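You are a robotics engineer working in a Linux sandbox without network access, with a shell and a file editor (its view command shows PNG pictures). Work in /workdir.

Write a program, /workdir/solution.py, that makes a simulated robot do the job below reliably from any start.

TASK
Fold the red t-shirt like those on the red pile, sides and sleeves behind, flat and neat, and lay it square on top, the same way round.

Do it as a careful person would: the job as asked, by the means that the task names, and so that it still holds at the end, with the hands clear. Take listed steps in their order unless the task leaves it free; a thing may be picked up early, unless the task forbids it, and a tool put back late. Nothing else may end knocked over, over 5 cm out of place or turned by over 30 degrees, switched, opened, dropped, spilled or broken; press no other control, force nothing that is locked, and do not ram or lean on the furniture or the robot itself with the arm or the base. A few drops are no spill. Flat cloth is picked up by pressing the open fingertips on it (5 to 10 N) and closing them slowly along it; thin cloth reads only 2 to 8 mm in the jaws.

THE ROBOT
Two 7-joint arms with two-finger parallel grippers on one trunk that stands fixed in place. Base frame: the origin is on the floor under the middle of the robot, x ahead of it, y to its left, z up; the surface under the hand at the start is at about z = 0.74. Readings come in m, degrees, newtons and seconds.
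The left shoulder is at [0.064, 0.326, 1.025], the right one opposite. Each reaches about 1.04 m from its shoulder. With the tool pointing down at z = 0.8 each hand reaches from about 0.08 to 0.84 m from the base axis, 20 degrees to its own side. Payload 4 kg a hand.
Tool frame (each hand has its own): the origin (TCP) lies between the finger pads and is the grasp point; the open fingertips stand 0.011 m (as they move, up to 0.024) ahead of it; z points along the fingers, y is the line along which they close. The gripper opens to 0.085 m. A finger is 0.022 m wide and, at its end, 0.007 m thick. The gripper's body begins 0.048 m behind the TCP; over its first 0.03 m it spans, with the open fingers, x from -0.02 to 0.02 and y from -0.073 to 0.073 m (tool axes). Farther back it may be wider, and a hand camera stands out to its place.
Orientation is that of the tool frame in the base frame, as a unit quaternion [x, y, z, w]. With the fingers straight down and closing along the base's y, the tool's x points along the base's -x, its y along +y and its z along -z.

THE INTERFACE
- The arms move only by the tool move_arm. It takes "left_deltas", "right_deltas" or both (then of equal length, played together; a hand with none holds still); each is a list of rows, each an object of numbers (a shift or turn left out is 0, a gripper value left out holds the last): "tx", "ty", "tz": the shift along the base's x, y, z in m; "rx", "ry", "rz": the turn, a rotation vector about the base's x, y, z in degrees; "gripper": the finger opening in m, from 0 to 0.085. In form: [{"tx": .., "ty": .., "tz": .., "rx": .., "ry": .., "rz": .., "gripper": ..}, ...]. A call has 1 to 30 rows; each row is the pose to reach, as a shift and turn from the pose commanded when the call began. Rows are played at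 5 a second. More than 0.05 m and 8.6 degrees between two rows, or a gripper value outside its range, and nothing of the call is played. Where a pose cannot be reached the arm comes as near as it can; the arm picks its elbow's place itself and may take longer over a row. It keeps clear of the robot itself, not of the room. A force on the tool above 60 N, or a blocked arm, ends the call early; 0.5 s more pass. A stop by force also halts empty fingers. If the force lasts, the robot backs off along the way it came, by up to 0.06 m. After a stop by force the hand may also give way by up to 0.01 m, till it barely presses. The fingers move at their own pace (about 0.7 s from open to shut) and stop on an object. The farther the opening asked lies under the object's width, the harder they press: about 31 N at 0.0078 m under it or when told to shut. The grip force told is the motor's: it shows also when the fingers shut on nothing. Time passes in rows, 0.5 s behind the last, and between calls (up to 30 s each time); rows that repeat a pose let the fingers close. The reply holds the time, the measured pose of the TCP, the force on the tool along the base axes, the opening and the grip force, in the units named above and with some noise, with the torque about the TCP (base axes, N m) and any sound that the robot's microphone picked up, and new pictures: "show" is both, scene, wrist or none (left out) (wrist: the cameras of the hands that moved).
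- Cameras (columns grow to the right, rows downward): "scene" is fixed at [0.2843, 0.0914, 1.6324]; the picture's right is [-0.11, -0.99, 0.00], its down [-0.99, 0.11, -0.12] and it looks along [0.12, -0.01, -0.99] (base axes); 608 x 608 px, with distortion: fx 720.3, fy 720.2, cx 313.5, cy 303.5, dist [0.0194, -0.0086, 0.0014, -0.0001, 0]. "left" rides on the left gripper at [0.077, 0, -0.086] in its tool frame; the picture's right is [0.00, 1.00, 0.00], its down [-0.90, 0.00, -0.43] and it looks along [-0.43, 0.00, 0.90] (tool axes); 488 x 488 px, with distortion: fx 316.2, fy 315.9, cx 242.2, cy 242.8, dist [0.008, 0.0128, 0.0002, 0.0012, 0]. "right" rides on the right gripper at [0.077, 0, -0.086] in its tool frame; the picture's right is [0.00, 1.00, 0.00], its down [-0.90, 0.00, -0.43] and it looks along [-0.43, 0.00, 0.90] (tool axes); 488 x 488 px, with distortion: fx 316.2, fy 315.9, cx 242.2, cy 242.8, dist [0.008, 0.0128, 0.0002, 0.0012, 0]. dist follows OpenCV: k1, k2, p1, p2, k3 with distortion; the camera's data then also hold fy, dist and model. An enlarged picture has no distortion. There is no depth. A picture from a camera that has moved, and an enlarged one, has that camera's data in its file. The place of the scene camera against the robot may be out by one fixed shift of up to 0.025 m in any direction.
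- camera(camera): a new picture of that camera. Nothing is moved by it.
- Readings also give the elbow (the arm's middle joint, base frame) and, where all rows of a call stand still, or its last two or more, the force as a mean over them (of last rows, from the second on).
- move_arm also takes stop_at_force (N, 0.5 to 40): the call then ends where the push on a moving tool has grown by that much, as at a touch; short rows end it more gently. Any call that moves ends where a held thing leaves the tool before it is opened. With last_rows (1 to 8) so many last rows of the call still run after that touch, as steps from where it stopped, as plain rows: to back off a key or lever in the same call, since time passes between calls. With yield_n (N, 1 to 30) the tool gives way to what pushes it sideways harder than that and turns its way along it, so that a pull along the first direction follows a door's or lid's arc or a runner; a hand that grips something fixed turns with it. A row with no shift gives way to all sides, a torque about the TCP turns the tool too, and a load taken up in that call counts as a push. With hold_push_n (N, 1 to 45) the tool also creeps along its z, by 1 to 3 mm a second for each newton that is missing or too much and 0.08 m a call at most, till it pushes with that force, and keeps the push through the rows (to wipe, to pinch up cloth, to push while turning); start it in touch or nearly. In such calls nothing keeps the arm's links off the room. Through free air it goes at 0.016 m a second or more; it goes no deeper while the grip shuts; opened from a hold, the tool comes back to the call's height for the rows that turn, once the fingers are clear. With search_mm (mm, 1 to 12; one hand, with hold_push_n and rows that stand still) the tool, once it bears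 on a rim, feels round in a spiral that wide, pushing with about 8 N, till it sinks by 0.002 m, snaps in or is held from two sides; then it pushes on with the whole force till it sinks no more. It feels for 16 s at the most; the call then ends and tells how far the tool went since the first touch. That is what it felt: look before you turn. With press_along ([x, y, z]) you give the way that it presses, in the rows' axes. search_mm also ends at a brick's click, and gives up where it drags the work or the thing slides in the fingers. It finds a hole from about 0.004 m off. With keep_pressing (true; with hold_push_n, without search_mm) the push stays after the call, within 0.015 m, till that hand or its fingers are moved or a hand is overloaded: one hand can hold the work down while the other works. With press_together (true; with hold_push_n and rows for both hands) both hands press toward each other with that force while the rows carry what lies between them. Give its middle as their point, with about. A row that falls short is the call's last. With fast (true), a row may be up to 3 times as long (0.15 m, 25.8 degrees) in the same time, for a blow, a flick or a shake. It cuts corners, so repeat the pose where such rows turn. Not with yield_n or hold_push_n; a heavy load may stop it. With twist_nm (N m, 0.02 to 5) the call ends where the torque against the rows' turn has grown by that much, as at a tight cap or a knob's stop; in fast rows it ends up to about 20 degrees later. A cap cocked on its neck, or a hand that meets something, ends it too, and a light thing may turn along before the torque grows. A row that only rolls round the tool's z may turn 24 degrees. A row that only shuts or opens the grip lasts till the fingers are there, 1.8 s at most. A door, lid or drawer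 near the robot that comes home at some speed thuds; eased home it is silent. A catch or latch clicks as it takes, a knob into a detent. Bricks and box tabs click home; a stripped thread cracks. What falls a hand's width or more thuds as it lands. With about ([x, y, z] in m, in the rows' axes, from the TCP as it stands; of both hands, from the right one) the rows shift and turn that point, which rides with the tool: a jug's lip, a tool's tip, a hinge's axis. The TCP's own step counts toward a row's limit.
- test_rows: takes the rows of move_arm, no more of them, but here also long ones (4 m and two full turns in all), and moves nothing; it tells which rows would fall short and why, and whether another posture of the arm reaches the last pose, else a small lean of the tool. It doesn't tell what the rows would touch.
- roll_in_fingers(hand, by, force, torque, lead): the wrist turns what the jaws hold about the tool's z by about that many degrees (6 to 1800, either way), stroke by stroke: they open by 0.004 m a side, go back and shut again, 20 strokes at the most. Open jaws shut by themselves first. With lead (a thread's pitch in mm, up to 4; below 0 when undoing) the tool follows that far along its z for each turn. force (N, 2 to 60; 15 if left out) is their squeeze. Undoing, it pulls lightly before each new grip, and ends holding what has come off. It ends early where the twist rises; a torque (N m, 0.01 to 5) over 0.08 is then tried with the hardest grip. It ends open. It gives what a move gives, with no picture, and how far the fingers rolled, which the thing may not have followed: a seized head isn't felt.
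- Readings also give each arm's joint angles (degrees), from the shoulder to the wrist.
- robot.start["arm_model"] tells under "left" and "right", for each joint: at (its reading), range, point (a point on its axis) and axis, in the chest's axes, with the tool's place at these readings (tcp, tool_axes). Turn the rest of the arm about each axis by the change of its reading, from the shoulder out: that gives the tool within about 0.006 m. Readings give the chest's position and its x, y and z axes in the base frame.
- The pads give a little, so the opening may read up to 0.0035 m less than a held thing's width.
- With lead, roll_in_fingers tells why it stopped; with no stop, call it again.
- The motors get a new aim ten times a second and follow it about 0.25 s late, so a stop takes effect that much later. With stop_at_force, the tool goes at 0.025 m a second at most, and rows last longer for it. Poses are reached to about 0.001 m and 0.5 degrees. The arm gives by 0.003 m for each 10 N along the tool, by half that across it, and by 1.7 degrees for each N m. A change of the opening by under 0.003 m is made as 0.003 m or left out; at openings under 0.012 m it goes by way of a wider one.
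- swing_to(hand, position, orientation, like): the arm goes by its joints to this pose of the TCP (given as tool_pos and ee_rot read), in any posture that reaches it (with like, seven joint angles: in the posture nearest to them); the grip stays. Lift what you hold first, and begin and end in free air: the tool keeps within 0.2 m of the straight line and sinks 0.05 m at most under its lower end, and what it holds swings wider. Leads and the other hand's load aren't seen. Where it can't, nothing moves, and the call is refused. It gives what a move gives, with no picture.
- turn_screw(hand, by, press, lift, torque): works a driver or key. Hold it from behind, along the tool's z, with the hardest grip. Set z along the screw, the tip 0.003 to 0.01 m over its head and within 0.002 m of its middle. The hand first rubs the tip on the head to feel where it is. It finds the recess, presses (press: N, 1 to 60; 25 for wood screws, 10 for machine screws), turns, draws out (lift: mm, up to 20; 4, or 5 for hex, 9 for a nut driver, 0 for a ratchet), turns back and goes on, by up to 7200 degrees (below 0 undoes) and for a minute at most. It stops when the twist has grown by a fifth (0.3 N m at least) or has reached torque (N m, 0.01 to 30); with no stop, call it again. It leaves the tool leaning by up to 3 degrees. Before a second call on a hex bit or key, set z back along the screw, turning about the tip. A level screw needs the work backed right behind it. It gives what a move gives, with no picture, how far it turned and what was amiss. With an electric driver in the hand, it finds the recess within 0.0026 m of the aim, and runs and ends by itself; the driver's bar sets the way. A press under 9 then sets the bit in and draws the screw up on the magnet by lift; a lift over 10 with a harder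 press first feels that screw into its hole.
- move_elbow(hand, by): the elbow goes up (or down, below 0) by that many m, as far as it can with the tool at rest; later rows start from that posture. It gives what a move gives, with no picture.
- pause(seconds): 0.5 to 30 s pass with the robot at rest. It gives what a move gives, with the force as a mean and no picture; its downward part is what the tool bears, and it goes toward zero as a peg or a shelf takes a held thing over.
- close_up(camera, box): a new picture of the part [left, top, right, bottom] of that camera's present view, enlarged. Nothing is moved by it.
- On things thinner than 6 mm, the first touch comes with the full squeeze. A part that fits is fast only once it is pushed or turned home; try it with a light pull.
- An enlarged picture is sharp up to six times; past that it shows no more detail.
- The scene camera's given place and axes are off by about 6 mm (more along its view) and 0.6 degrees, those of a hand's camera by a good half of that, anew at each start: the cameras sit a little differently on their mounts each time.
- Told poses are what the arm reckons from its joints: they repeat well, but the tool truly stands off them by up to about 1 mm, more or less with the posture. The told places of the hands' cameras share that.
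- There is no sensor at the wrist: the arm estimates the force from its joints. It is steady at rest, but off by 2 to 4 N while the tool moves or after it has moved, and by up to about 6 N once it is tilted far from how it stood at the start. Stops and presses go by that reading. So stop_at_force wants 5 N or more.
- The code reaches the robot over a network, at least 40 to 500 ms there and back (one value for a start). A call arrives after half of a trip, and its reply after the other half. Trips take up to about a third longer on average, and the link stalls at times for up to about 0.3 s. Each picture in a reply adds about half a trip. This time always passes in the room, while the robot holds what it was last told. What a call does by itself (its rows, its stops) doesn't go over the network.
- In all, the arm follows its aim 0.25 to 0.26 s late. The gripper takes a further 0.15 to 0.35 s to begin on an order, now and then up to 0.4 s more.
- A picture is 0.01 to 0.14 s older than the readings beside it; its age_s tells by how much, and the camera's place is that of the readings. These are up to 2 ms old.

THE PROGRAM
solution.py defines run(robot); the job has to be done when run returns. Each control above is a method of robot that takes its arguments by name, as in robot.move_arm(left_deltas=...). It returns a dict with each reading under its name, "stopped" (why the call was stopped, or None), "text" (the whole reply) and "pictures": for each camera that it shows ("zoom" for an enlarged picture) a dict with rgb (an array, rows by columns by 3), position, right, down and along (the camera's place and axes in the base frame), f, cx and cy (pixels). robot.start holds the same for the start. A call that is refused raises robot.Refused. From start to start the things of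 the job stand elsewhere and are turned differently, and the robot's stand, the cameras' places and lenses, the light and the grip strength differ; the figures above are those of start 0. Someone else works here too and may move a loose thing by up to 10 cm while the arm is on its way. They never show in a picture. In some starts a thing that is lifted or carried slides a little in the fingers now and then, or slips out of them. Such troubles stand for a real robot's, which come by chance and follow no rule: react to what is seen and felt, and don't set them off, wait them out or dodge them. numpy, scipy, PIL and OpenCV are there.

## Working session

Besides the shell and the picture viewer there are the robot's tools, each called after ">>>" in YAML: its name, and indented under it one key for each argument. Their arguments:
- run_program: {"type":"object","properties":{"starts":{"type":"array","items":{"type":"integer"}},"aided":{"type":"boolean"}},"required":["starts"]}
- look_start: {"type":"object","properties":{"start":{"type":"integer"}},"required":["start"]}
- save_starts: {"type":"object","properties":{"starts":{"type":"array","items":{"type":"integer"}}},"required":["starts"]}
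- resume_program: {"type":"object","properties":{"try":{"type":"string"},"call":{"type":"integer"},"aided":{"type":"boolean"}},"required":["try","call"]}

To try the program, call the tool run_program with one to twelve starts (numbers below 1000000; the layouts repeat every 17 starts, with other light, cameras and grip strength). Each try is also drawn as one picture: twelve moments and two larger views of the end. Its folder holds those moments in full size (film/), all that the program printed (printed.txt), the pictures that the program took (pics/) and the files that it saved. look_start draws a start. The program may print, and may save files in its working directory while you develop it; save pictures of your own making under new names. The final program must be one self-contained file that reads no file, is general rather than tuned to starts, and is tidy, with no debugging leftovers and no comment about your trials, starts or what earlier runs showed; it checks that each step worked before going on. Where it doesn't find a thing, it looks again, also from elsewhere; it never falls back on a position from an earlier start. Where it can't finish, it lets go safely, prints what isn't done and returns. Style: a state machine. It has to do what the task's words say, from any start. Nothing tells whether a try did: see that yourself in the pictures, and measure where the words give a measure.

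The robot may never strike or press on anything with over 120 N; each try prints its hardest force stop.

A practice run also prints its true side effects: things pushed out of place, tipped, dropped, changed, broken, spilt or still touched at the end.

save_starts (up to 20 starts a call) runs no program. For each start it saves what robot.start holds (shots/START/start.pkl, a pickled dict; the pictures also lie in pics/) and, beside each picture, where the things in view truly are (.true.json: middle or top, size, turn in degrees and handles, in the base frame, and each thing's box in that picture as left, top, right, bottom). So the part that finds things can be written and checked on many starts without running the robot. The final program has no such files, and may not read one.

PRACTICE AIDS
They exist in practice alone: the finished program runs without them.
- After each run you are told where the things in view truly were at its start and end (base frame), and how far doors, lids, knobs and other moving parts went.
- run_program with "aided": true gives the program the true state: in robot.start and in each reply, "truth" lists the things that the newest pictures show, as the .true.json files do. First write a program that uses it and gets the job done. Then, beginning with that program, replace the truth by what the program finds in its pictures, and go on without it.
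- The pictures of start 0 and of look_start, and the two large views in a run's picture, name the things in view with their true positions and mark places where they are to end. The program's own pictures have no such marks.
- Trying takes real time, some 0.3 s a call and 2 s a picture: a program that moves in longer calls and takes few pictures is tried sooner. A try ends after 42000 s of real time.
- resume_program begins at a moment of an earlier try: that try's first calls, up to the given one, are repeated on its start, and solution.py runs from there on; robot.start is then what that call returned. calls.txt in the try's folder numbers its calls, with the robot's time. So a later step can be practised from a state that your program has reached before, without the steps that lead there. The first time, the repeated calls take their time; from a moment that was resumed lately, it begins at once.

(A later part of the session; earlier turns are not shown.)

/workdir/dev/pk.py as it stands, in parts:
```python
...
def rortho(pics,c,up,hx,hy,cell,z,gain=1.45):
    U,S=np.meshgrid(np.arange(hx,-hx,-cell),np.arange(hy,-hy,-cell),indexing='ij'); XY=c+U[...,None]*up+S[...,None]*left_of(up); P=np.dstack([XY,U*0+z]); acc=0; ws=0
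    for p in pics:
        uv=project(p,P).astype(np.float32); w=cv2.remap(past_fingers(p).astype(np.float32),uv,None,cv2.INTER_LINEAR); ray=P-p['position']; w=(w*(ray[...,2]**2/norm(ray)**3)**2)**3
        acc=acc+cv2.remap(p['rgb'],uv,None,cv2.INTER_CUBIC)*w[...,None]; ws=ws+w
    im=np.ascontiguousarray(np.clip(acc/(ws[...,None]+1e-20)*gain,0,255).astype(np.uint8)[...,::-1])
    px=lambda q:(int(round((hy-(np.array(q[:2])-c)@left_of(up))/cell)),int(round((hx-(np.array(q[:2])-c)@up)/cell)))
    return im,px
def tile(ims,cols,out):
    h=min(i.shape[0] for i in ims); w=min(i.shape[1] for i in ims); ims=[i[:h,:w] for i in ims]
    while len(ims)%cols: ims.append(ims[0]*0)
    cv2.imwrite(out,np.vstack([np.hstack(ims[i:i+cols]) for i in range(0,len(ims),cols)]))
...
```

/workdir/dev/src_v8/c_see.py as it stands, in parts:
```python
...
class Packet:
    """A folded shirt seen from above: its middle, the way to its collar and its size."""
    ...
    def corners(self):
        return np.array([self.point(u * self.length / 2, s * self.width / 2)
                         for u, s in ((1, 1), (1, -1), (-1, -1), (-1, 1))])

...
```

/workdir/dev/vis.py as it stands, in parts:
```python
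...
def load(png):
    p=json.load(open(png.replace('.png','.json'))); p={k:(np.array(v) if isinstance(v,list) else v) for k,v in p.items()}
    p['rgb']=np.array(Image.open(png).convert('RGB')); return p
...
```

```bash
cd /workdir; for k in 51 52 53 54 55 56 57 58 59 60 61 62; do echo "--- $k"; grep -E '^==|sides|half|SETB|judge|pile|END|GIVE' runs/021_start$k/log.txt | grep -v '^[0-9]' | cut -c1-200 | awk '/^==/{printf "%s ", $2; next}{print "\n   " $0}' | grep -v '^$'; tail -1 runs/021_start$k/log.txt | cut -c1-80; grep -E '^[0-9]+ ' runs/021_start$k/log.txt | tail -1 | cut -d' ' -f2; done
```

```text
--- 51
survey 
   table [0.206 0.698] 0.0 0.772 pile [ 0.555 -0.384] -90.9 0.267 0.349 print 0.0075 len 1.49
make_room take_corner take_opposite lay_diagonal inspect 
      sides [(8.1, False, -49, 41), (16.7, False, -70, 20), (32.8, False, -30, -120)] print 0.0027 area 0.194
lay_by_side inspect 
      sides [(5.3, True, -81, -171), (8.7, True, -81, 9), (12.4, True, -101, -11)] print 0.0066 area 0.306
      half line 0.663 -3.2 [0.458 0.458] [[0.883, 0.187], [0.429, 0.126]]
      half plan 0.003
fold_in_half fetch_pile 
      half 26 0.003 0.0009 [ 0.366 -0.003] [0.299 0.328 0.357 0.367 0.335 0.312] [0.226 0.237]
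      pile [ 0.555 -0.383] -90.5
      pile [ 0.548 -0.337] -87.1
take_side_line 
      half 26 0.003 0.0009 [ 0.366 -0.001] [0.298 0.328 0.358 0.368 0.336 0.314] [0.227 0.237]
lay_on_pile check_packet 
      judge [0.019 0.017] [0.002 0.008 0.005] (array([-0.01921184, -0.01049639]), -5.969167593704341, 0.06)
smooth check_pile 
      judge [0.02  0.014] [0.016 0.008 0.005] (array([-0.01860788, -0.01076983]), -5.9422566261526555, 0.06)
return_pile 
      pile [ 0.552 -0.379] -88.7
   END None
END None
245.5s/9404
--- 52
survey 
   table [0.371 0.765] -3.0 0.804 pile [ 0.706 -0.209] -108.5 0.27 0.35 print 0.0076 len 1.5
make_room 
      pile [ 0.692 -0.382] -108.5
take_corner take_opposite lay_diagonal inspect 
      sides [(7.7, False, -68, 22), (16.8, False, -86, 4), (19.5, False, 43, -47)] print 0.0032 area 0.185
lay_by_side inspect 
      sides [(6.4, True, -83, -173), (9.4, False, -84, 6), (12.7, False, -103, -13)] print 0.0067 area 0.305
      half line 0.683 -2.5 [0.448 0.392] [[0.899, 0.191], [0.454, 0.146]]
      half plan 0.093
fold_in_half fetch_pile 
      half 23 0.003 0.0011 [ 0.352 -0.005] [0.288 0.318 0.346 0.35  0.319 0.297] [0.228 0.233]
      pile [ 0.693 -0.381] -108.6
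      pile [ 0.684 -0.279] -107.5
take_side_line 
      half 23 0.004 0.0007 [ 0.353 -0.007] [0.291 0.32  0.35  0.351 0.318 0.295] [0.227 0.233]
lay_on_pile check_packet 
      judge [0.016 0.   ] [0.004 0.012 0.005] (array([-0.01390441, -0.00202748]), 4.951737717037005, 0.06)
smooth check_pile 
      judge [0.017 0.   ] [0.014 0.015 0.005] (array([-0.01286313, -0.00382472]), 3.78769794738497, 0.06)
return_pile 
      pile [ 0.705 -0.22 ] -108.0
   END None
END None
236.6s/9752
--- 53
survey 
   table [0.25  0.255] 0.0 0.788 pile [ 0.583 -0.775] -73.4 0.271 0.352 print 0.0074 len 1.48
make_room take_corner take_opposite lay_diagonal inspect 
      sides [(6.2, False, -49, 41), (15.2, False, -70, 20), (19.3, False, 77, 167)] print 0.0046 area 0.21
lay_by_side inspect 
      sides [(6.5, True, -67, -157), (9.9, True, -68, 22), (13.5, True, -88, 2)] print 0.0067 area 0.295
      half line 0.687 -3.0 [0.44  0.398] [[0.843, -0.08], [0.433, -0.24]]
      half plan 0.035
fold_in_half fetch_pile 
      half 91 0.004 0.0007 [ 0.357 -0.01 ] [0.307 0.324 0.346 0.361 0.33  0.326] [0.204 0.245]
      pile [ 0.583 -0.775] -73.8
      pile [ 0.554 -0.565] -71.2
      pile [ 0.533 -0.362] -69.4
take_side_line 
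      half 91 0.007 0.001 [ 0.353 -0.008] [0.305 0.321 0.343 0.359 0.328 0.321] [0.205 0.242]
lay_on_pile check_packet 
      judge [0.007 0.004] [0.003 0.012 0.008] (array([-0.03312063, -0.00905404]), 4.339313571611896, 0.06)
smooth check_pile 
      judge [0.01 0.  ] [0.018 0.014 0.008] (array([-0.03317445, -0.0103612 ]), 3.4098744304224624, 0.06)
return_pile 
      pile [ 0.559 -0.56 ] -71.0
      pile [ 0.585 -0.767] -71.5
   END None
END None
273.2s/10552
--- 54
survey 
   table [0.207 0.598] 0.2 0.776 pile [ 0.538 -0.393] -97.2 0.268 0.35 print 0.0073 len 1.47
make_room take_corner take_opposite lay_diagonal inspect 
      sides [(7.6, False, -50, 40), (16.2, False, -72, 18), (31.7, False, -51, -141)] print 0.0054 area 0.198
lay_by_side inspect 
      sides [(5.3, True, -85, -175), (9.4, True, -85, 5), (12.7, True, -105, -15)] print 0.0066 area 0.304
      half line 0.672 -1.8 [0.45  0.433] [[0.889, 0.175], [0.44, 0.141]]
      half plan 0.003
fold_in_half fetch_pile 
      half 27 0.006 0.0009 [ 0.367 -0.016] [0.299 0.33  0.359 0.369 0.333 0.305] [0.218 0.229]
      pile [ 0.538 -0.394] -97.3
      pile [ 0.528 -0.347] -94.7
take_side_line 
      half 27 0.007 0.0009 [ 0.367 -0.013] [0.299 0.329 0.361 0.366 0.332 0.304] [0.22  0.227]
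lay_on_pile check_packet 
      judge [0.018 0.011] [0.009 0.013 0.005] (array([-0.01538219,  0.00326207]), 0.37574941646089144, 0.06)
smooth check_pile 
      judge [0.018 0.007] [0.015 0.013 0.005] (array([-0.01571888,  0.00373169]), 2.4669104249354774, 0.06)
return_pile 
      pile [ 0.534 -0.385] -95.2
   END None
END None
215.5s/8493
--- 55
survey 
   table [0.214 0.297] 0.0 0.78 pile [ 0.497 -0.735] -98.0 0.274 0.356 print 0.0076 len 1.48
make_room take_corner take_opposite lay_diagonal inspect 
      sides [(6.4, False, -49, 41), (16.8, False, -71, 19), (32.2, False, -51, -141)] print 0.0052 area 0.2
lay_by_side inspect 
      sides [(5.1, True, -71, -161), (10.1, True, -71, 19), (13.6, True, -92, -2)] print 0.0065 area 0.31
      half line 0.672 -0.3 [0.449 0.453] [[0.85, -0.053], [0.425, -0.196]]
      half plan 0.009
fold_in_half fetch_pile 
      half 57 0.002 0.0011 [ 0.344 -0.027] [0.303 0.315 0.343 0.338 0.319 0.295] [0.229 0.24 ]
      pile [ 0.498 -0.735] -97.9
      pile [ 0.481 -0.563] -95.4
      pile [ 0.461 -0.392] -92.5
take_side_line 
      half 57 0.003 0.0009 [ 0.345 -0.026] [0.305 0.315 0.347 0.337 0.319 0.298] [0.23  0.237]
lay_on_pile check_packet 
      judge [0.023 0.002] [0.01  0.005 0.004] (array([-0.01747364,  0.00509698]), 6.188860283768818, 0.06)
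smooth check_pile 
      judge [0.023 0.   ] [0.017 0.006 0.005] (array([-0.01662235,  0.00546067]), 4.509342898393385, 0.06)
return_pile 
      pile [ 0.478 -0.553] -94.0
      pile [ 0.495 -0.725] -93.5
   END None
END None
263.1s/9767
--- 56
survey 
   table [0.21  0.703] 0.0 0.78 pile [ 0.491 -0.277] -97.6 0.274 0.358 print 0.0074 len 1.5
make_room take_corner take_opposite lay_diagonal inspect 
      sides [(6.6, False, -49, 41), (15.4, False, -69, 21), (18.7, False, 82, 172)] print 0.0049 area 0.212
lay_by_side inspect 
      sides [(6.2, True, -81, -171), (7.5, True, -81, 9), (11.8, True, -101, -11)] print 0.0064 area 0.316
      half line 0.676 -4.2 [0.467 0.448] [[0.857, 0.274], [0.393, 0.218]]
      half plan 0.006
fold_in_half fetch_pile 
      half 30 0.002 0.0006 [ 0.372 -0.009] [0.304 0.332 0.362 0.375 0.34  0.316] [0.225 0.244]
      pile [ 0.49  -0.277] -98.1
take_side_line 
      half 30 0.003 0.0005 [ 0.371 -0.007] [0.302 0.331 0.361 0.376 0.34  0.316] [0.227 0.243]
lay_on_pile check_packet 
      judge [0.014 0.021] [0.009 0.009 0.008] (array([-0.02945123, -0.00372177]), -1.594460299848393, 0.06)
smooth check_pile 
      judge [0.014 0.02 ] [0.018 0.01  0.008] (array([-0.03049965, -0.00607581]), -5.147649936398224, 0.06)
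return_pile 
   END None
END None
240.3s/9953
--- 57
survey 
   table [0.313 0.599] -0.2 0.776 pile [ 0.658 -0.332] -110.0 0.273 0.356 print 0.0074 len 1.48
make_room take_corner take_opposite lay_diagonal inspect 
      sides [(9.4, False, -60, 30), (16.6, False, 51, -39), (20.1, False, 39, -51)] print 0.0041 area 0.185
lay_by_side inspect 
      sides [(6.9, False, -81, -171), (8.6, False, -83, 7), (11.1, False, -102, -12)] print 0.0065 area 0.311
      half line 0.675 -4.2 [0.458 0.439] [[0.901, 0.231], [0.446, 0.179]]
      half plan 0.029
fold_in_half fetch_pile 
      half 23 0.007 0.0011 [ 0.375 -0.006] [0.315 0.339 0.365 0.381 0.345 0.319] [0.227 0.238]
      pile [ 0.658 -0.333] -110.5
      pile [ 0.652 -0.285] -107.9
take_side_line 
      half 23 0.007 0.0007 [ 0.376 -0.003] [0.312 0.34  0.364 0.38  0.348 0.323] [0.227 0.237]
lay_on_pile check_packet 
      judge [0.018 0.015] [0.018 0.004 0.009] (array([-0.01787364,  0.00478911]), 2.1323485778375044, 0.06)
smooth check_pile 
      judge [0.017 0.011] [0.02  0.005 0.005] (array([-0.01732935,  0.00254006]), -0.01855034509469533, 0.06)
return_pile 
      pile [ 0.654 -0.319] -108.4
   END None
END None
240.7s/10001
--- 58
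survey 
   table [0.254 1.049] 0.0 0.772 pile [ 0.523 -0.016] -68.6 0.27 0.353 print 0.0074 len 1.5
make_room 
      pile [ 0.532 -0.247] -68.9
take_corner take_opposite lay_diagonal inspect 
      sides [(6.7, False, -50, 40), (17.0, False, -71, 19), (32.3, False, -31, -121)] print 0.0041 area 0.205
lay_by_side inspect 
      sides [(13.4, True, -68, -158), (14.3, False, -85, 5), (14.6, False, -114, -24)] print 0.0062 area 0.305
      half line 0.66 -3.9 [0.476 0.448] [[0.895, 0.348], [0.449, 0.182]]
      half plan 0.042
fold_in_half fetch_pile 
      half 25 0.003 0.0008 [ 0.352 -0.047] [0.332 0.341 0.357 0.331 0.304 0.259] [0.283 0.23 ]
      pile [ 0.532 -0.248] -69.5
take_side_line 
      half 26 0.004 0.001 [ 0.352 -0.048] [0.334 0.341 0.356 0.333 0.302 0.261] [0.282 0.229]
   SETBACK
take_side_line 
      half 28 0.003 0.0008 [ 0.357 -0.042] [0.316 0.333 0.359 0.336 0.309 0.272] [0.265 0.226]
lay_on_pile check_packet 
      judge [0.009 0.084] [0.    0.017 0.003] (array([-0.02675171,  0.00102775]), -9.58116493343097, 0.06)
take_again lay_on_pile check_packet 
      judge [0.02  0.105] [0.003 0.014 0.007] (array([-0.01647705,  0.0040003 ]), -6.857036712890974, 0.06)
take_again lay_on_pile check_packet 
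      judge [0.019 0.101] [0.003 0.01  0.007] (array([-0.00560072,  0.00597222]), -9.519598594373832, 0.06)
   SETBACK
recover take_opposite 
   END it sticks out over the pile
END it sticks out over the pile
307.7s/12198
--- 59
survey 
   table [0.254 0.553] 0.0 0.772 pile [ 0.585 -0.383] -92.4 0.271 0.354 print 0.0074 len 1.43
make_room take_corner take_opposite lay_diagonal inspect 
      sides [(7.2, False, -48, 42), (16.1, False, -69, 21), (32.4, False, -49, -139)] print 0.0034 area 0.2
lay_by_side inspect 
      sides [(6.2, True, -80, -170), (8.5, True, -81, 9), (12.7, True, -100, -10)] print 0.0064 area 0.312
      half line 0.673 -3.5 [0.466 0.437] [[0.883, 0.19], [0.422, 0.122]]
      half plan 0.003
fold_in_half fetch_pile 
      half 26 0.005 0.001 [ 0.363 -0.01 ] [0.305 0.333 0.358 0.364 0.33  0.302] [0.232 0.241]
      pile [ 0.585 -0.383] -92.4
      pile [ 0.568 -0.325] -89.4
take_side_line 
      half 25 0.004 0.0012 [ 0.365 -0.007] [0.306 0.333 0.357 0.367 0.333 0.305] [0.233 0.239]
lay_on_pile check_packet 
      judge [0.01  0.034] [0.011 0.007 0.009] (array([-0.02234983,  0.00036106]), -9.263926450142051, 0.06)
take_again lay_on_pile check_packet 
      judge [0.018 0.03 ] [0.014 0.009 0.005] (array([-0.00954601,  0.00408363]), -1.143530034790217, 0.06)
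take_again lay_on_pile check_packet 
      judge [0.02  0.026] [0.01  0.008 0.003] (array([-0.00351999,  0.00228995]), -3.770098824767473, 0.06)
   SETBACK
recover 
      pile [ 0.583 -0.378] -88.9
take_corner take_opposite 
   END it sticks out over the pile
END it sticks out over the pile
311.1s/12148
--- 60
survey 
   table [0.26  0.548] -0.2 0.772 pile [ 0.522 -0.549] -97.8 0.27 0.352 print 0.0077 len 1.43
make_room take_corner take_opposite lay_diagonal inspect 
      sides [(11.4, False, -58, 32), (16.4, False, -79, 11), (19.5, False, 80, 170)] print 0.0046 area 0.182
take_corner take_opposite lay_diagonal inspect 
      sides [(4.5, False, 46, -44), (14.0, False, 67, -23), (18.1, False, -53, 37)] print 0.0 area 0.215
lay_by_side inspect 
      sides [(3.8, True, 91, 1), (11.2, True, 91, -179), (14.2, True, 72, 162)] print 0.0067 area 0.303
      half line 0.688 0.4 [0.438 0.429] [[0.301, 0.143], [0.739, 0.156]]
      half plan 0.002
fold_in_half fetch_pile 
      half 103 0.002 0.001 [0.357 0.022] [0.282 0.315 0.342 0.359 0.335 0.311] [0.209 0.24 ]
      pile [ 0.521 -0.55 ] -98.2
      pile [ 0.508 -0.384] -95.9
take_side_line 
      half 103 0.002 0.0009 [0.356 0.02 ] [0.282 0.314 0.342 0.359 0.333 0.31 ] [0.209 0.24 ]
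lay_on_pile check_packet 
      judge [0.005 0.007] [0.02  0.014 0.007] (array([-0.01609451, -0.01978286]), -5.626043401124136, 0.06)
smooth check_pile 
      judge [0.007 0.003] [0.042 0.016 0.005] (array([-0.01514083, -0.02150915]), -3.5092892959018087, 0.06)
return_pile 
      pile [ 0.519 -0.548] -99.0
   GIVEUP the shirt is not folded neatly: it sticks out over the pile
95 342.8s/12439 move6 l[0.48,0.4096,1.1896] w35.1 F[0.4,0.1,1.3] g0 J[29,11,52,7
342.8s/12439
--- 61
survey 
   table [0.35  0.448] 0.5 0.776 pile [ 0.681 -0.647] -70.8 0.272 0.354 print 0.0074 len 1.34
make_room take_corner take_opposite lay_diagonal inspect 
      sides [(6.8, False, -48, 42), (16.9, False, -71, 19), (31.5, False, -51, -141)] print 0.0036 area 0.207
lay_by_side inspect 
      sides [(7.0, True, -84, -174), (10.2, True, -85, 5), (11.9, True, -104, -14)] print 0.0066 area 0.303
      half line 0.666 -3.9 [0.451 0.457] [[0.883, 0.075], [0.433, 0.042]]
      half plan 0.022
fold_in_half fetch_pile 
      half 22 0.004 0.001 [ 0.365 -0.007] [0.304 0.332 0.355 0.368 0.335 0.313] [0.223 0.24 ]
      pile [ 0.68  -0.646] -70.7
      pile [ 0.634 -0.472] -67.7
      pile [ 0.598 -0.304] -65.9
take_side_line 
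      half 22 0.003 0.0006 [ 0.364 -0.008] [0.304 0.33  0.356 0.368 0.336 0.311] [0.223 0.238]
lay_on_pile check_packet 
      judge [0.012 0.009] [0.007 0.006 0.004] (array([-0.02178262, -0.00877362]), -3.927875356580188, 0.06)
smooth check_pile 
      judge [0.016 0.004] [0.015 0.007 0.004] (array([-0.02085943, -0.00984737]), -3.3181087866839647, 0.06)
return_pile 
      pile [ 0.64  -0.467] -68.3
      pile [ 0.682 -0.638] -68.7
   END None
END None
253.7s/9863
--- 62
survey 
   table [0.202 0.698] 0.0 0.784 pile [ 0.485 -0.258] -105.9 0.269 0.352 print 0.0076 len 1.5
make_room take_corner take_opposite lay_diagonal inspect 
      sides [(7.4, False, -45, 45), (17.0, False, -74, 16), (17.2, False, -67, 23)] print 0.0026 area 0.19
lay_by_side inspect 
      sides [(6.0, True, -81, -171), (8.7, True, -80, 10), (12.8, True, -100, -10)] print 0.0064 area 0.306
      half line 0.676 -3.9 [0.452 0.436] [[0.858, 0.28], [0.409, 0.222]]
      half plan 0.019
fold_in_half fetch_pile 
      half 26 0.001 0.0019 [ 0.366 -0.013] [0.299 0.324 0.36  0.364 0.326 0.299] [0.235 0.238]
      pile [ 0.485 -0.257] -105.7
take_side_line 
      half 26 0.001 0.0023 [ 0.366 -0.014] [0.301 0.324 0.36  0.362 0.325 0.299] [0.235 0.238]
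lay_on_pile check_packet 
      judge [0.013 0.009] [0.007 0.009 0.004] (array([-0.02868186,  0.00424278]), 3.5633040194571777, 0.06)
smooth check_pile 
      judge [0.013 0.008] [0.013 0.012 0.005] (array([-0.0281314 ,  0.00289532]), 2.8426281956833463, 0.06)
return_pile 
   END None
END None
211.3s/8769
```

```bash
cd /workdir; ls runs/021_start51 runs/021_start51/film; cat dev/pk3.py; cat dev/ov.py; cat dev/hm2.py
```

```text
runs/021_start51:
calls.txt
film
film.png
log.txt
look_006.pkl
look_012.pkl
look_013.pkl
look_022.pkl
look_032.pkl
look_041.pkl
look_046.pkl
look_055.pkl
look_069.pkl
pics
printed.txt
solution.py
state_000_survey.pkl
state_005_make_room.pkl
state_005_take_corner.pkl
state_009_take_opposite.pkl
state_016_lay_diagonal.pkl
state_020_inspect.pkl
state_026_lay_by_side.pkl
state_030_inspect.pkl
state_036_fold_in_half.pkl
state_039_fetch_pile.pkl
state_044_take_side_line.pkl
state_050_lay_on_pile.pkl
state_054_check_packet.pkl
state_055_smooth.pkl
state_068_check_pile.pkl
state_069_return_pile.pkl
truth.pkl

runs/021_start51/film:
00_0s.png
01_28s.png
02_45s.png
03_58s.png
04_72s.png
05_95s.png
06_105s.png
07_132s.png
08_157s.png
09_189s.png
10_202s.png
11_246s.png
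"""usage: pk3.py out.png run_k ...  : every lay of a run in the pile's frame, sorted by variant; last column = after patting"""
import sys; sys.path.insert(0,'/workdir/dev')
from hm import *
def lays(a):
    run='/workdir/runs/'+a.replace('_','_start'); out=[]
    V=re.findall(r'variant (\d+)',open(run+'/log.txt').read())
    S=sorted(glob.glob(f'{run}/state_*_check_packet.pkl'))+sorted(glob.glob(f'{run}/state_*_smooth.pkl'))
    looks=sorted(glob.glob(f'{run}/look_*.pkl'))
    for i,f in enumerate(S):
        d,_,s,n=pickle.load(open(f,'rb')); p=d['pile'][2]; pile=Packet(p['centre'],p['up'],p['width'],p['length'])
        l=[x for x in looks if int(x[-7:-4])>n]
        if l: out.append((i+1,(V[i] if s=='check_packet' and i<len(V) else 'end'),pile,pickle.load(open(l[0],'rb'))[0]))
    return out
if __name__=='__main__':
    ims=[]; cell=float(os.environ.get('CELL',0.0014))
    for a in sys.argv[2:]:
        L=lays(a); L=sorted(L,key=lambda x:x[1]) if os.environ.get('SORT','1')=='1' else L
        for i,v,pile,pics in L:
            im,px=rortho(pics[:1],pile.centre,pile.up,0.23,0.2,cell,0.796)
            cv2.polylines(im,[np.array([px(q) for q in pile.corners()])],True,(255,255,0),1)
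            cv2.putText(im,f'{a} V{v} #{i}',(4,14),0,.5,(0,0,0),3); cv2.putText(im,f'{a} V{v} #{i}',(4,14),0,.5,(255,255,255),1); ims.append(im)
        while len(ims)%6: ims.append(ims[0]*0)
    tile(ims,6,sys.argv[1])
"""usage: ov.py out.png cols half cell run:look ..."""
import sys,os
sys.path.insert(0,'/workdir/dev')
from ortho import *
out,cols,half,cell=sys.argv[1],int(sys.argv[2]),float(sys.argv[3]),float(sys.argv[4])
ims=[]
for a in sys.argv[5:]:
    r,n=a.split(':'); run='/workdir/runs/'+r.replace('_','_start'); n=int(n)
    pics,near,_,kw=pickle.load(open(f'{run}/look_{n:03d}.pkl','rb'))
    near=near+np.array(eval(os.environ.get("OFF","[0,0]")))
    im,px=ortho(pics,near,half,cell,0.743+(kw.get('height',0.003)-0.003),1.35)
    try:
        t=truth_at(run,n)['red t-shirt'][0]; mark(im,px,t)
    except Exception as e: pass
    cv2.drawMarker(im,px(near),(255,0,255),0,8)
    cv2.putText(im,f'{a} {np.round(near,2)}',(4,14),0,.45,(0,255,255),1); ims.append(im)
h=min(i.shape[0] for i in ims); w=min(i.shape[1] for i in ims); ims=[i[:h,:w] for i in ims]
while len(ims)%cols: ims.append(ims[0]*0)
cv2.imwrite(out,np.vstack([np.hstack(ims[i:i+cols]) for i in range(0,len(ims),cols)]))
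import sys; sys.path.insert(0,'/workdir/dev')
from pk3 import *
ims=[]
for a in sys.argv[1:]:
    for i,v,pile,pics in lays(a):
        H,Q=heightmap(pics,pile.centre,pile.up,0.23,0.2,cell=0.0016,win=5)
        col=cv2.applyColorMap(np.clip((H-0.77)/0.06*255,0,255).astype(np.uint8),cv2.COLORMAP_TURBO); col[Q<0.1]=0
        im,px=rortho(pics[:1],pile.centre,pile.up,0.23,0.2,0.0016,0.796)
        cv2.polylines(col,[np.array([px(q) for q in pile.corners()])],True,(255,255,255),1)
        cv2.putText(col,f'{a} V{v} #{i}',(4,14),0,.5,(255,255,255),1); ims.append(col)
tile(ims,6,'/workdir/o.png')
```

View /workdir/runs/021_start51/film.png

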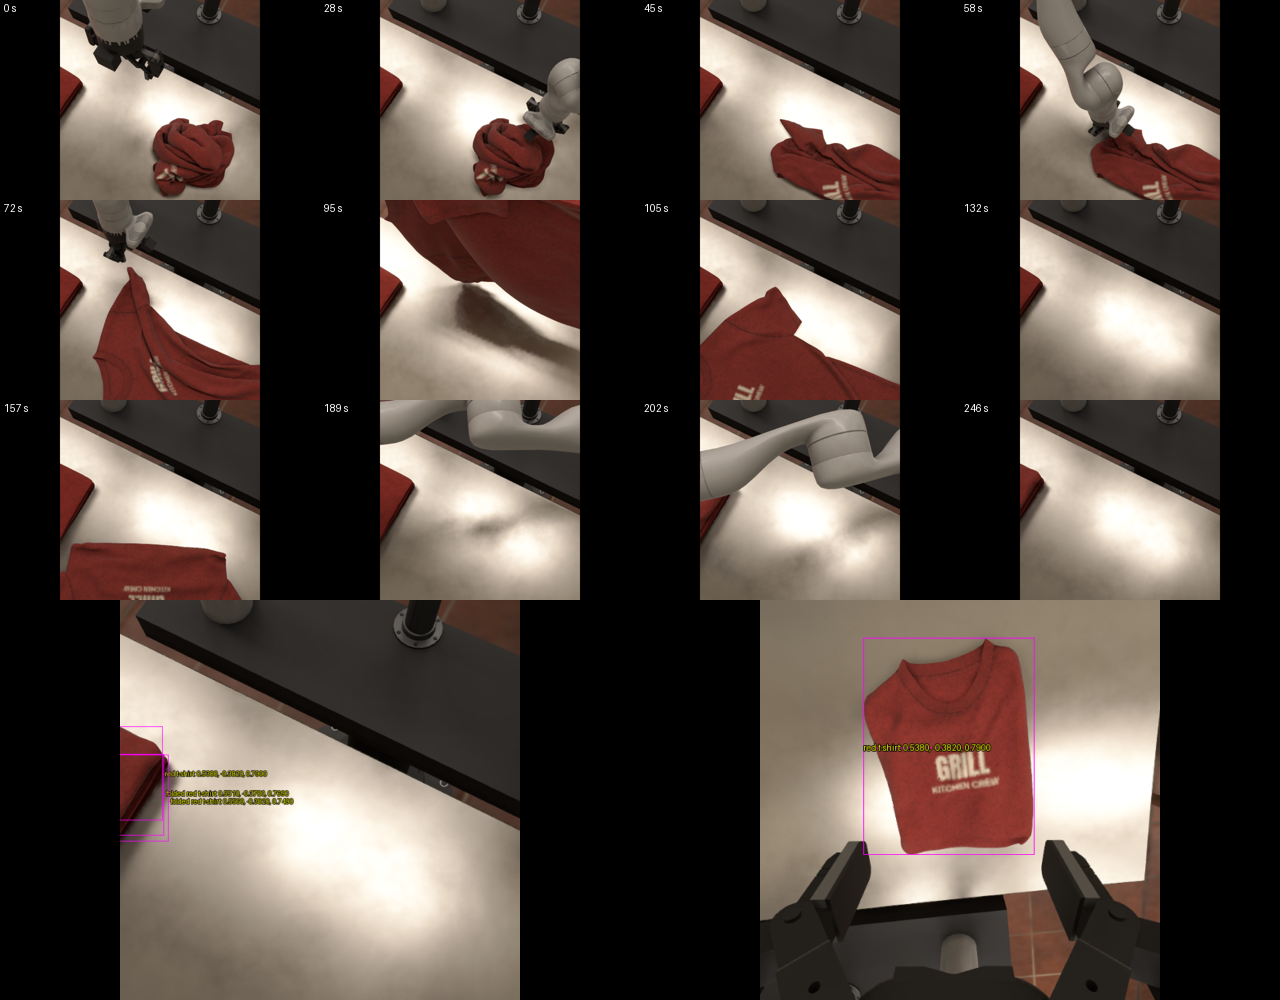

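```bash
cd /workdir; cat dev/hm.py | head -60; cat > dev/pk4.py <<'E'
"""usage: pk4.py out.png cols state run_k ... : the look that follows each such state, in the pile's frame"""
import sys; sys.path.insert(0,'/workdir/dev')
from hm import *
def lays(a,state):
    run='/workdir/runs/'+a.replace('_','_start'); out=[]
    looks=sorted(glob.glob(f'{run}/look_*.pkl'))
    for f in sorted(glob.glob(f'{run}/state_*_{state}.pkl')):
        d,_,s,n=pickle.load(open(f,'rb')); p=d['pile'][2]; pile=Packet(p['centre'],p['up'],p['width'],p['length'])
        l=[x for x in looks if int(x[-7:-4])>n]
        if l: out.append((n,pile,pickle.load(open(l[0],'rb'))[0]))
    return out
if __name__=='__main__':
    ims=[]; cell=float(os.environ.get('CELL',0.0012)); cols=int(sys.argv[2])
    for a in sys.argv[4:]:
      for st in sys.argv[3].split(','):
        for n,pile,pics in lays(a,st):
            im,px=rortho(pics[:1],pile.centre,pile.up,0.24,0.2,cell,0.792)
            cv2.polylines(im,[np.array([px(q) for q in pile.corners()])],True,(255,255,0),1)
            true=Packet(pile.centre,pile.up,0.286+0.03,0.372+0.03)
            cv2.polylines(im,[np.array([px(q) for q in true.corners()])],True,(0,255,0),1)
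            cv2.putText(im,f'{a} {st} {n}',(4,14),0,.5,(0,0,0),3); cv2.putText(im,f'{a} {st} {n}',(4,14),0,.5,(255,255,255),1); ims.append(im)
    while len(ims)%cols: ims.append(ims[0]*0)
    tile(ims,cols,sys.argv[1])
E
python3 dev/pk4.py o.png 5 check_pile 021_51 021_52 021_53 021_54 021_55 021_56 021_57 021_60 021_61 021_62
```

```text
import sys; sys.path.insert(0,'/workdir/dev')
from pk import *
def pics_after(run,n0,n1,names=('right',)):
    """program's pictures between the wrapper's call numbers"""
    import json
    out=[]
    for f in sorted(glob.glob(f'{run}/pics/*.png')):
        out.append(f)
    return out
def heightmap(pics,c,up,hx,hy,cell=0.0015,zs=np.arange(0.74,0.86,0.002),win=7):
    U,S=np.meshgrid(np.arange(hx,-hx,-cell),np.arange(hy,-hy,-cell),indexing='ij'); XY=c+U[...,None]*up+S[...,None]*left_of(up)
    gs=[]
    for p in pics:
        g=np.log(p['rgb'].astype(np.float32).mean(2)+5); gs.append((g,past_fingers(p).astype(np.float32)))
    best=[]
    for z in zs:
        P=np.dstack([XY,U*0+z]); W=[]
        for p,(g,w) in zip(pics,gs):
            uv=project(p,P).astype(np.float32); a=cv2.remap(g,uv,None,cv2.INTER_LINEAR); v=cv2.remap(w,uv,None,cv2.INTER_LINEAR)>0.1
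            a=cv2.GaussianBlur(a,(0,0),0.8)-cv2.GaussianBlur(a,(0,0),3); a=a/np.sqrt(cv2.GaussianBlur(a*a,(0,0),2.5)+1e-5); W.append((a,v))
        num=0; den=0
        for i in range(len(W)):
            for j in range(i):
                v=(W[i][1]&W[j][1]).astype(np.float32); num=num+cv2.GaussianBlur(W[i][0]*W[j][0]*v,(0,0),win); den=den+cv2.GaussianBlur(v,(0,0),win)
        best.append(num/(den+0.2))
    best=np.array(best); return zs[best.argmax(0)],best.max(0)
if __name__=='__main__':
    ims=[]
    for a in sys.argv[3:]:
        run='/workdir/runs/'+a.replace('_','_start'); d,n=state(run,'check_packet'); p=d['pile'][2]; pile=Packet(p['centre'],p['up'],p['width'],p['length'])
        first=pickle.load(open(f'{run}/look_{n+1:03d}.pkl','rb'))[0]
        fs=sorted(glob.glob(f'{run}/pics/*_right.png')); P=[load(f) for f in fs[-6:]]
        i=int(np.argmin([norm(np.array(q['position'])-first[0]['position']) for q in P])); pics=P[i:i+int(os.environ.get('NV',3))]
        H,Q=heightmap(pics,pile.centre,pile.up,0.24,0.2)
        col=cv2.applyColorMap(np.clip((H-0.77)/0.07*255,0,255).astype(np.uint8),cv2.COLORMAP_TURBO); col[Q<0.12]=0
        col=cv2.resize(col,(400,480),interpolation=cv2.INTER_NEAREST)
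        im,px=rortho(first,pile.centre,pile.up,0.24,0.2,0.001,0.805)
        for u in np.arange(-0.15,0.16,0.05):
            for s in np.arange(-0.12,0.16,0.05):
                x,y=px(pile.point(u,s)); cv2.putText(col,str(int(round(1000*(H[int(y/1.5),int(x/1.5)]-0.779)))),(x-8,y+4),0,.4,(255,255,255),1)
        for q in(im,col): cv2.polylines(q,[np.array([px(q) for q in pile.corners()])],True,(255,255,0),1)
        cv2.putText(im,a,(4,14),0,.5,(0,0,0),2); ims+=[im,col]
    tile(ims,int(sys.argv[2]),sys.argv[1])
```

View /workdir/o.png

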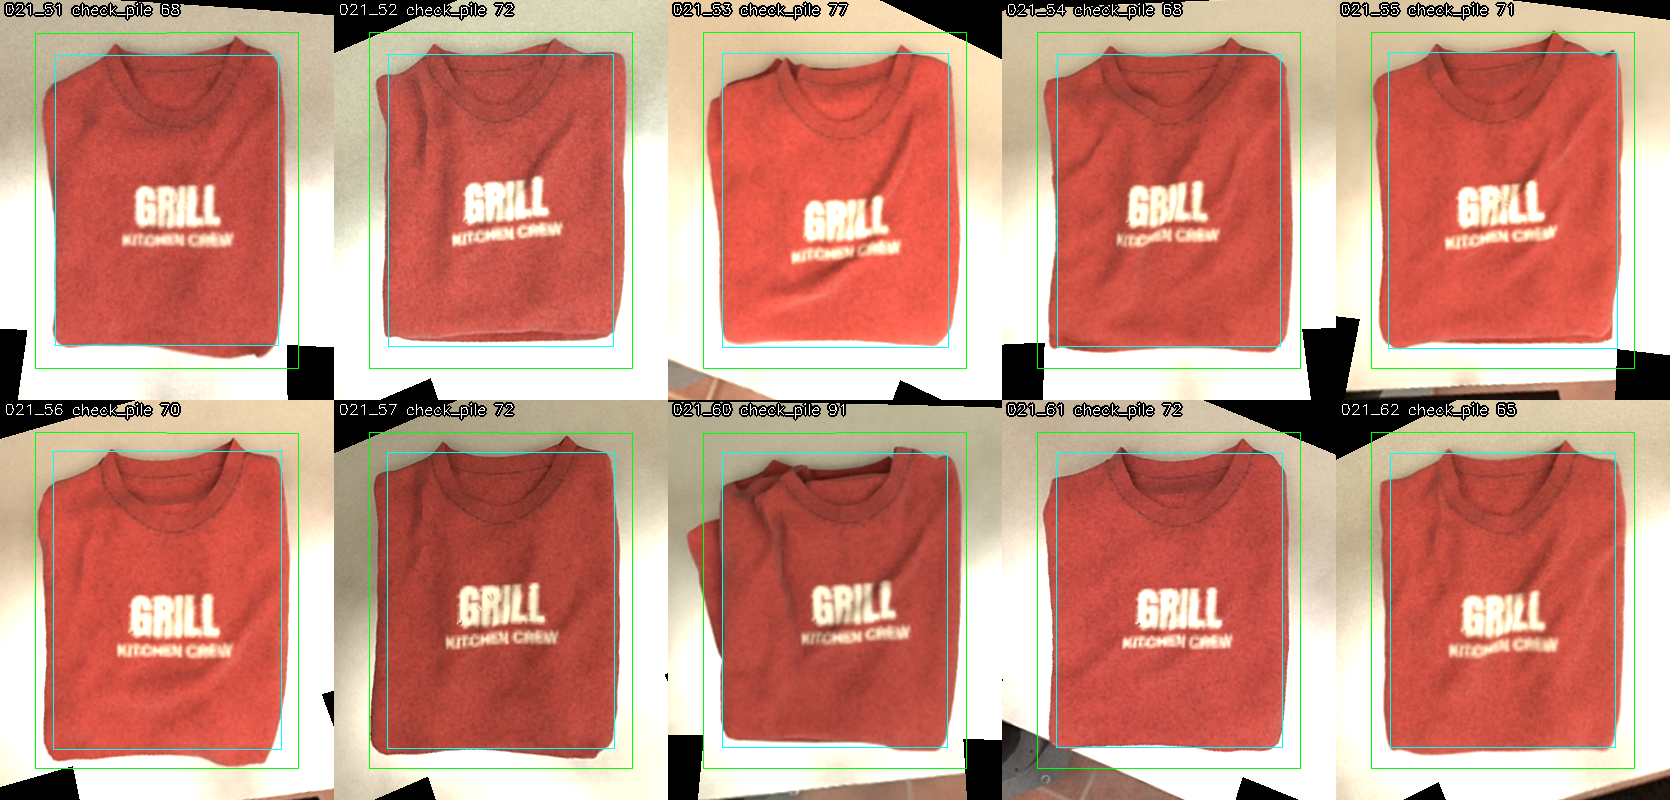

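```bash
cd /workdir; CELL=0.0014 python3 dev/pk4.py o.png 5 check_packet 021_58 021_59 021_60 021_56 021_57 021_51; ls runs/021_start58/look* runs/021_start59/look* runs/021_start60/look* | xargs -n1 | sed 's/.*start//; s/.pkl//; s/.look_/:/' | tr '\n' ' '
```

```text
58:010 58:016 58:017 58:026 58:037 58:046 58:049 58:058 58:067 58:075 58:083 58:088 58:089 59:006 59:012 59:013 59:022 59:032 59:041 59:046 59:057 59:065 59:073 59:083 59:084 59:090 59:091 60:006 60:014 60:015 60:026 60:027 60:033 60:034 60:043 60:053 60:062 60:067 60:078 60:092 
```

View /workdir/o.png

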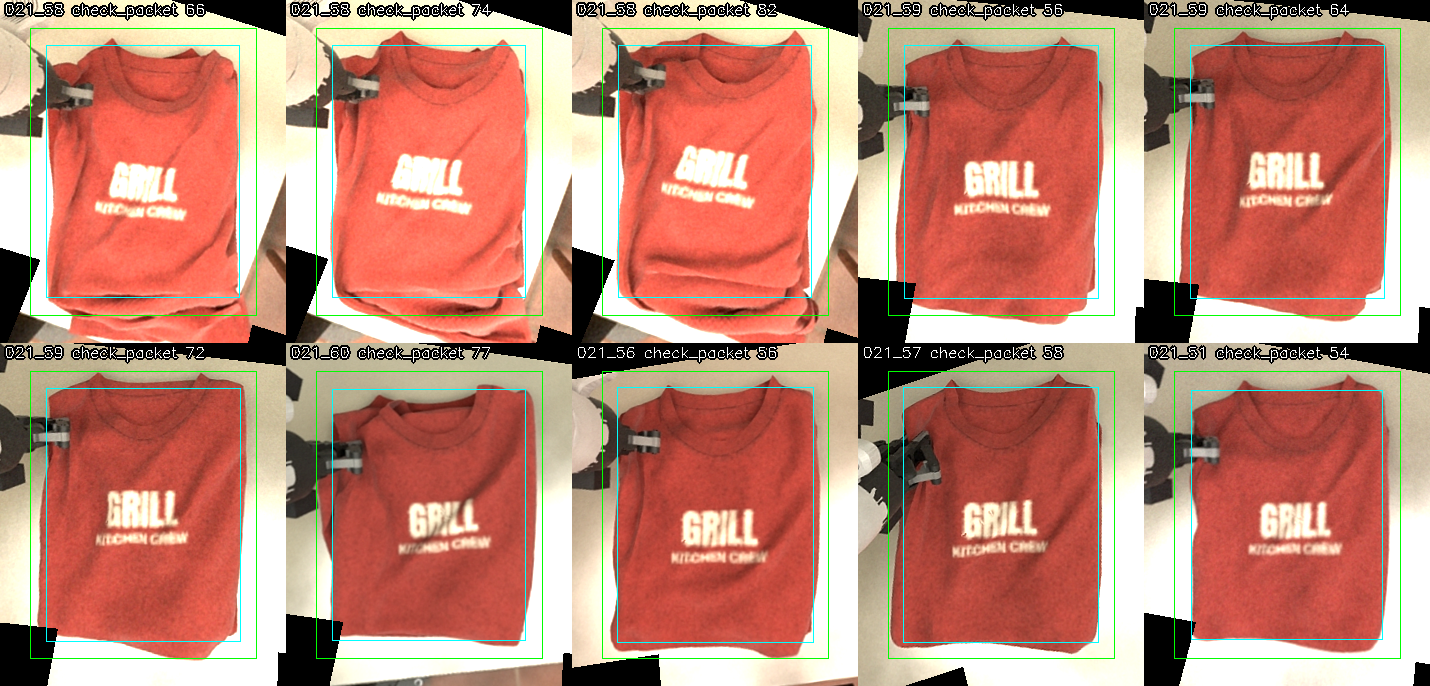

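```bash
cd /workdir; python3 dev/ov.py o.png 4 0.48 0.0024 021_58:26 021_58:37 021_58:46 021_58:58 021_59:22 021_59:32 021_59:41 021_59:46 021_60:26 021_60:43 021_60:53 021_60:62
```

```text
(no output)
```

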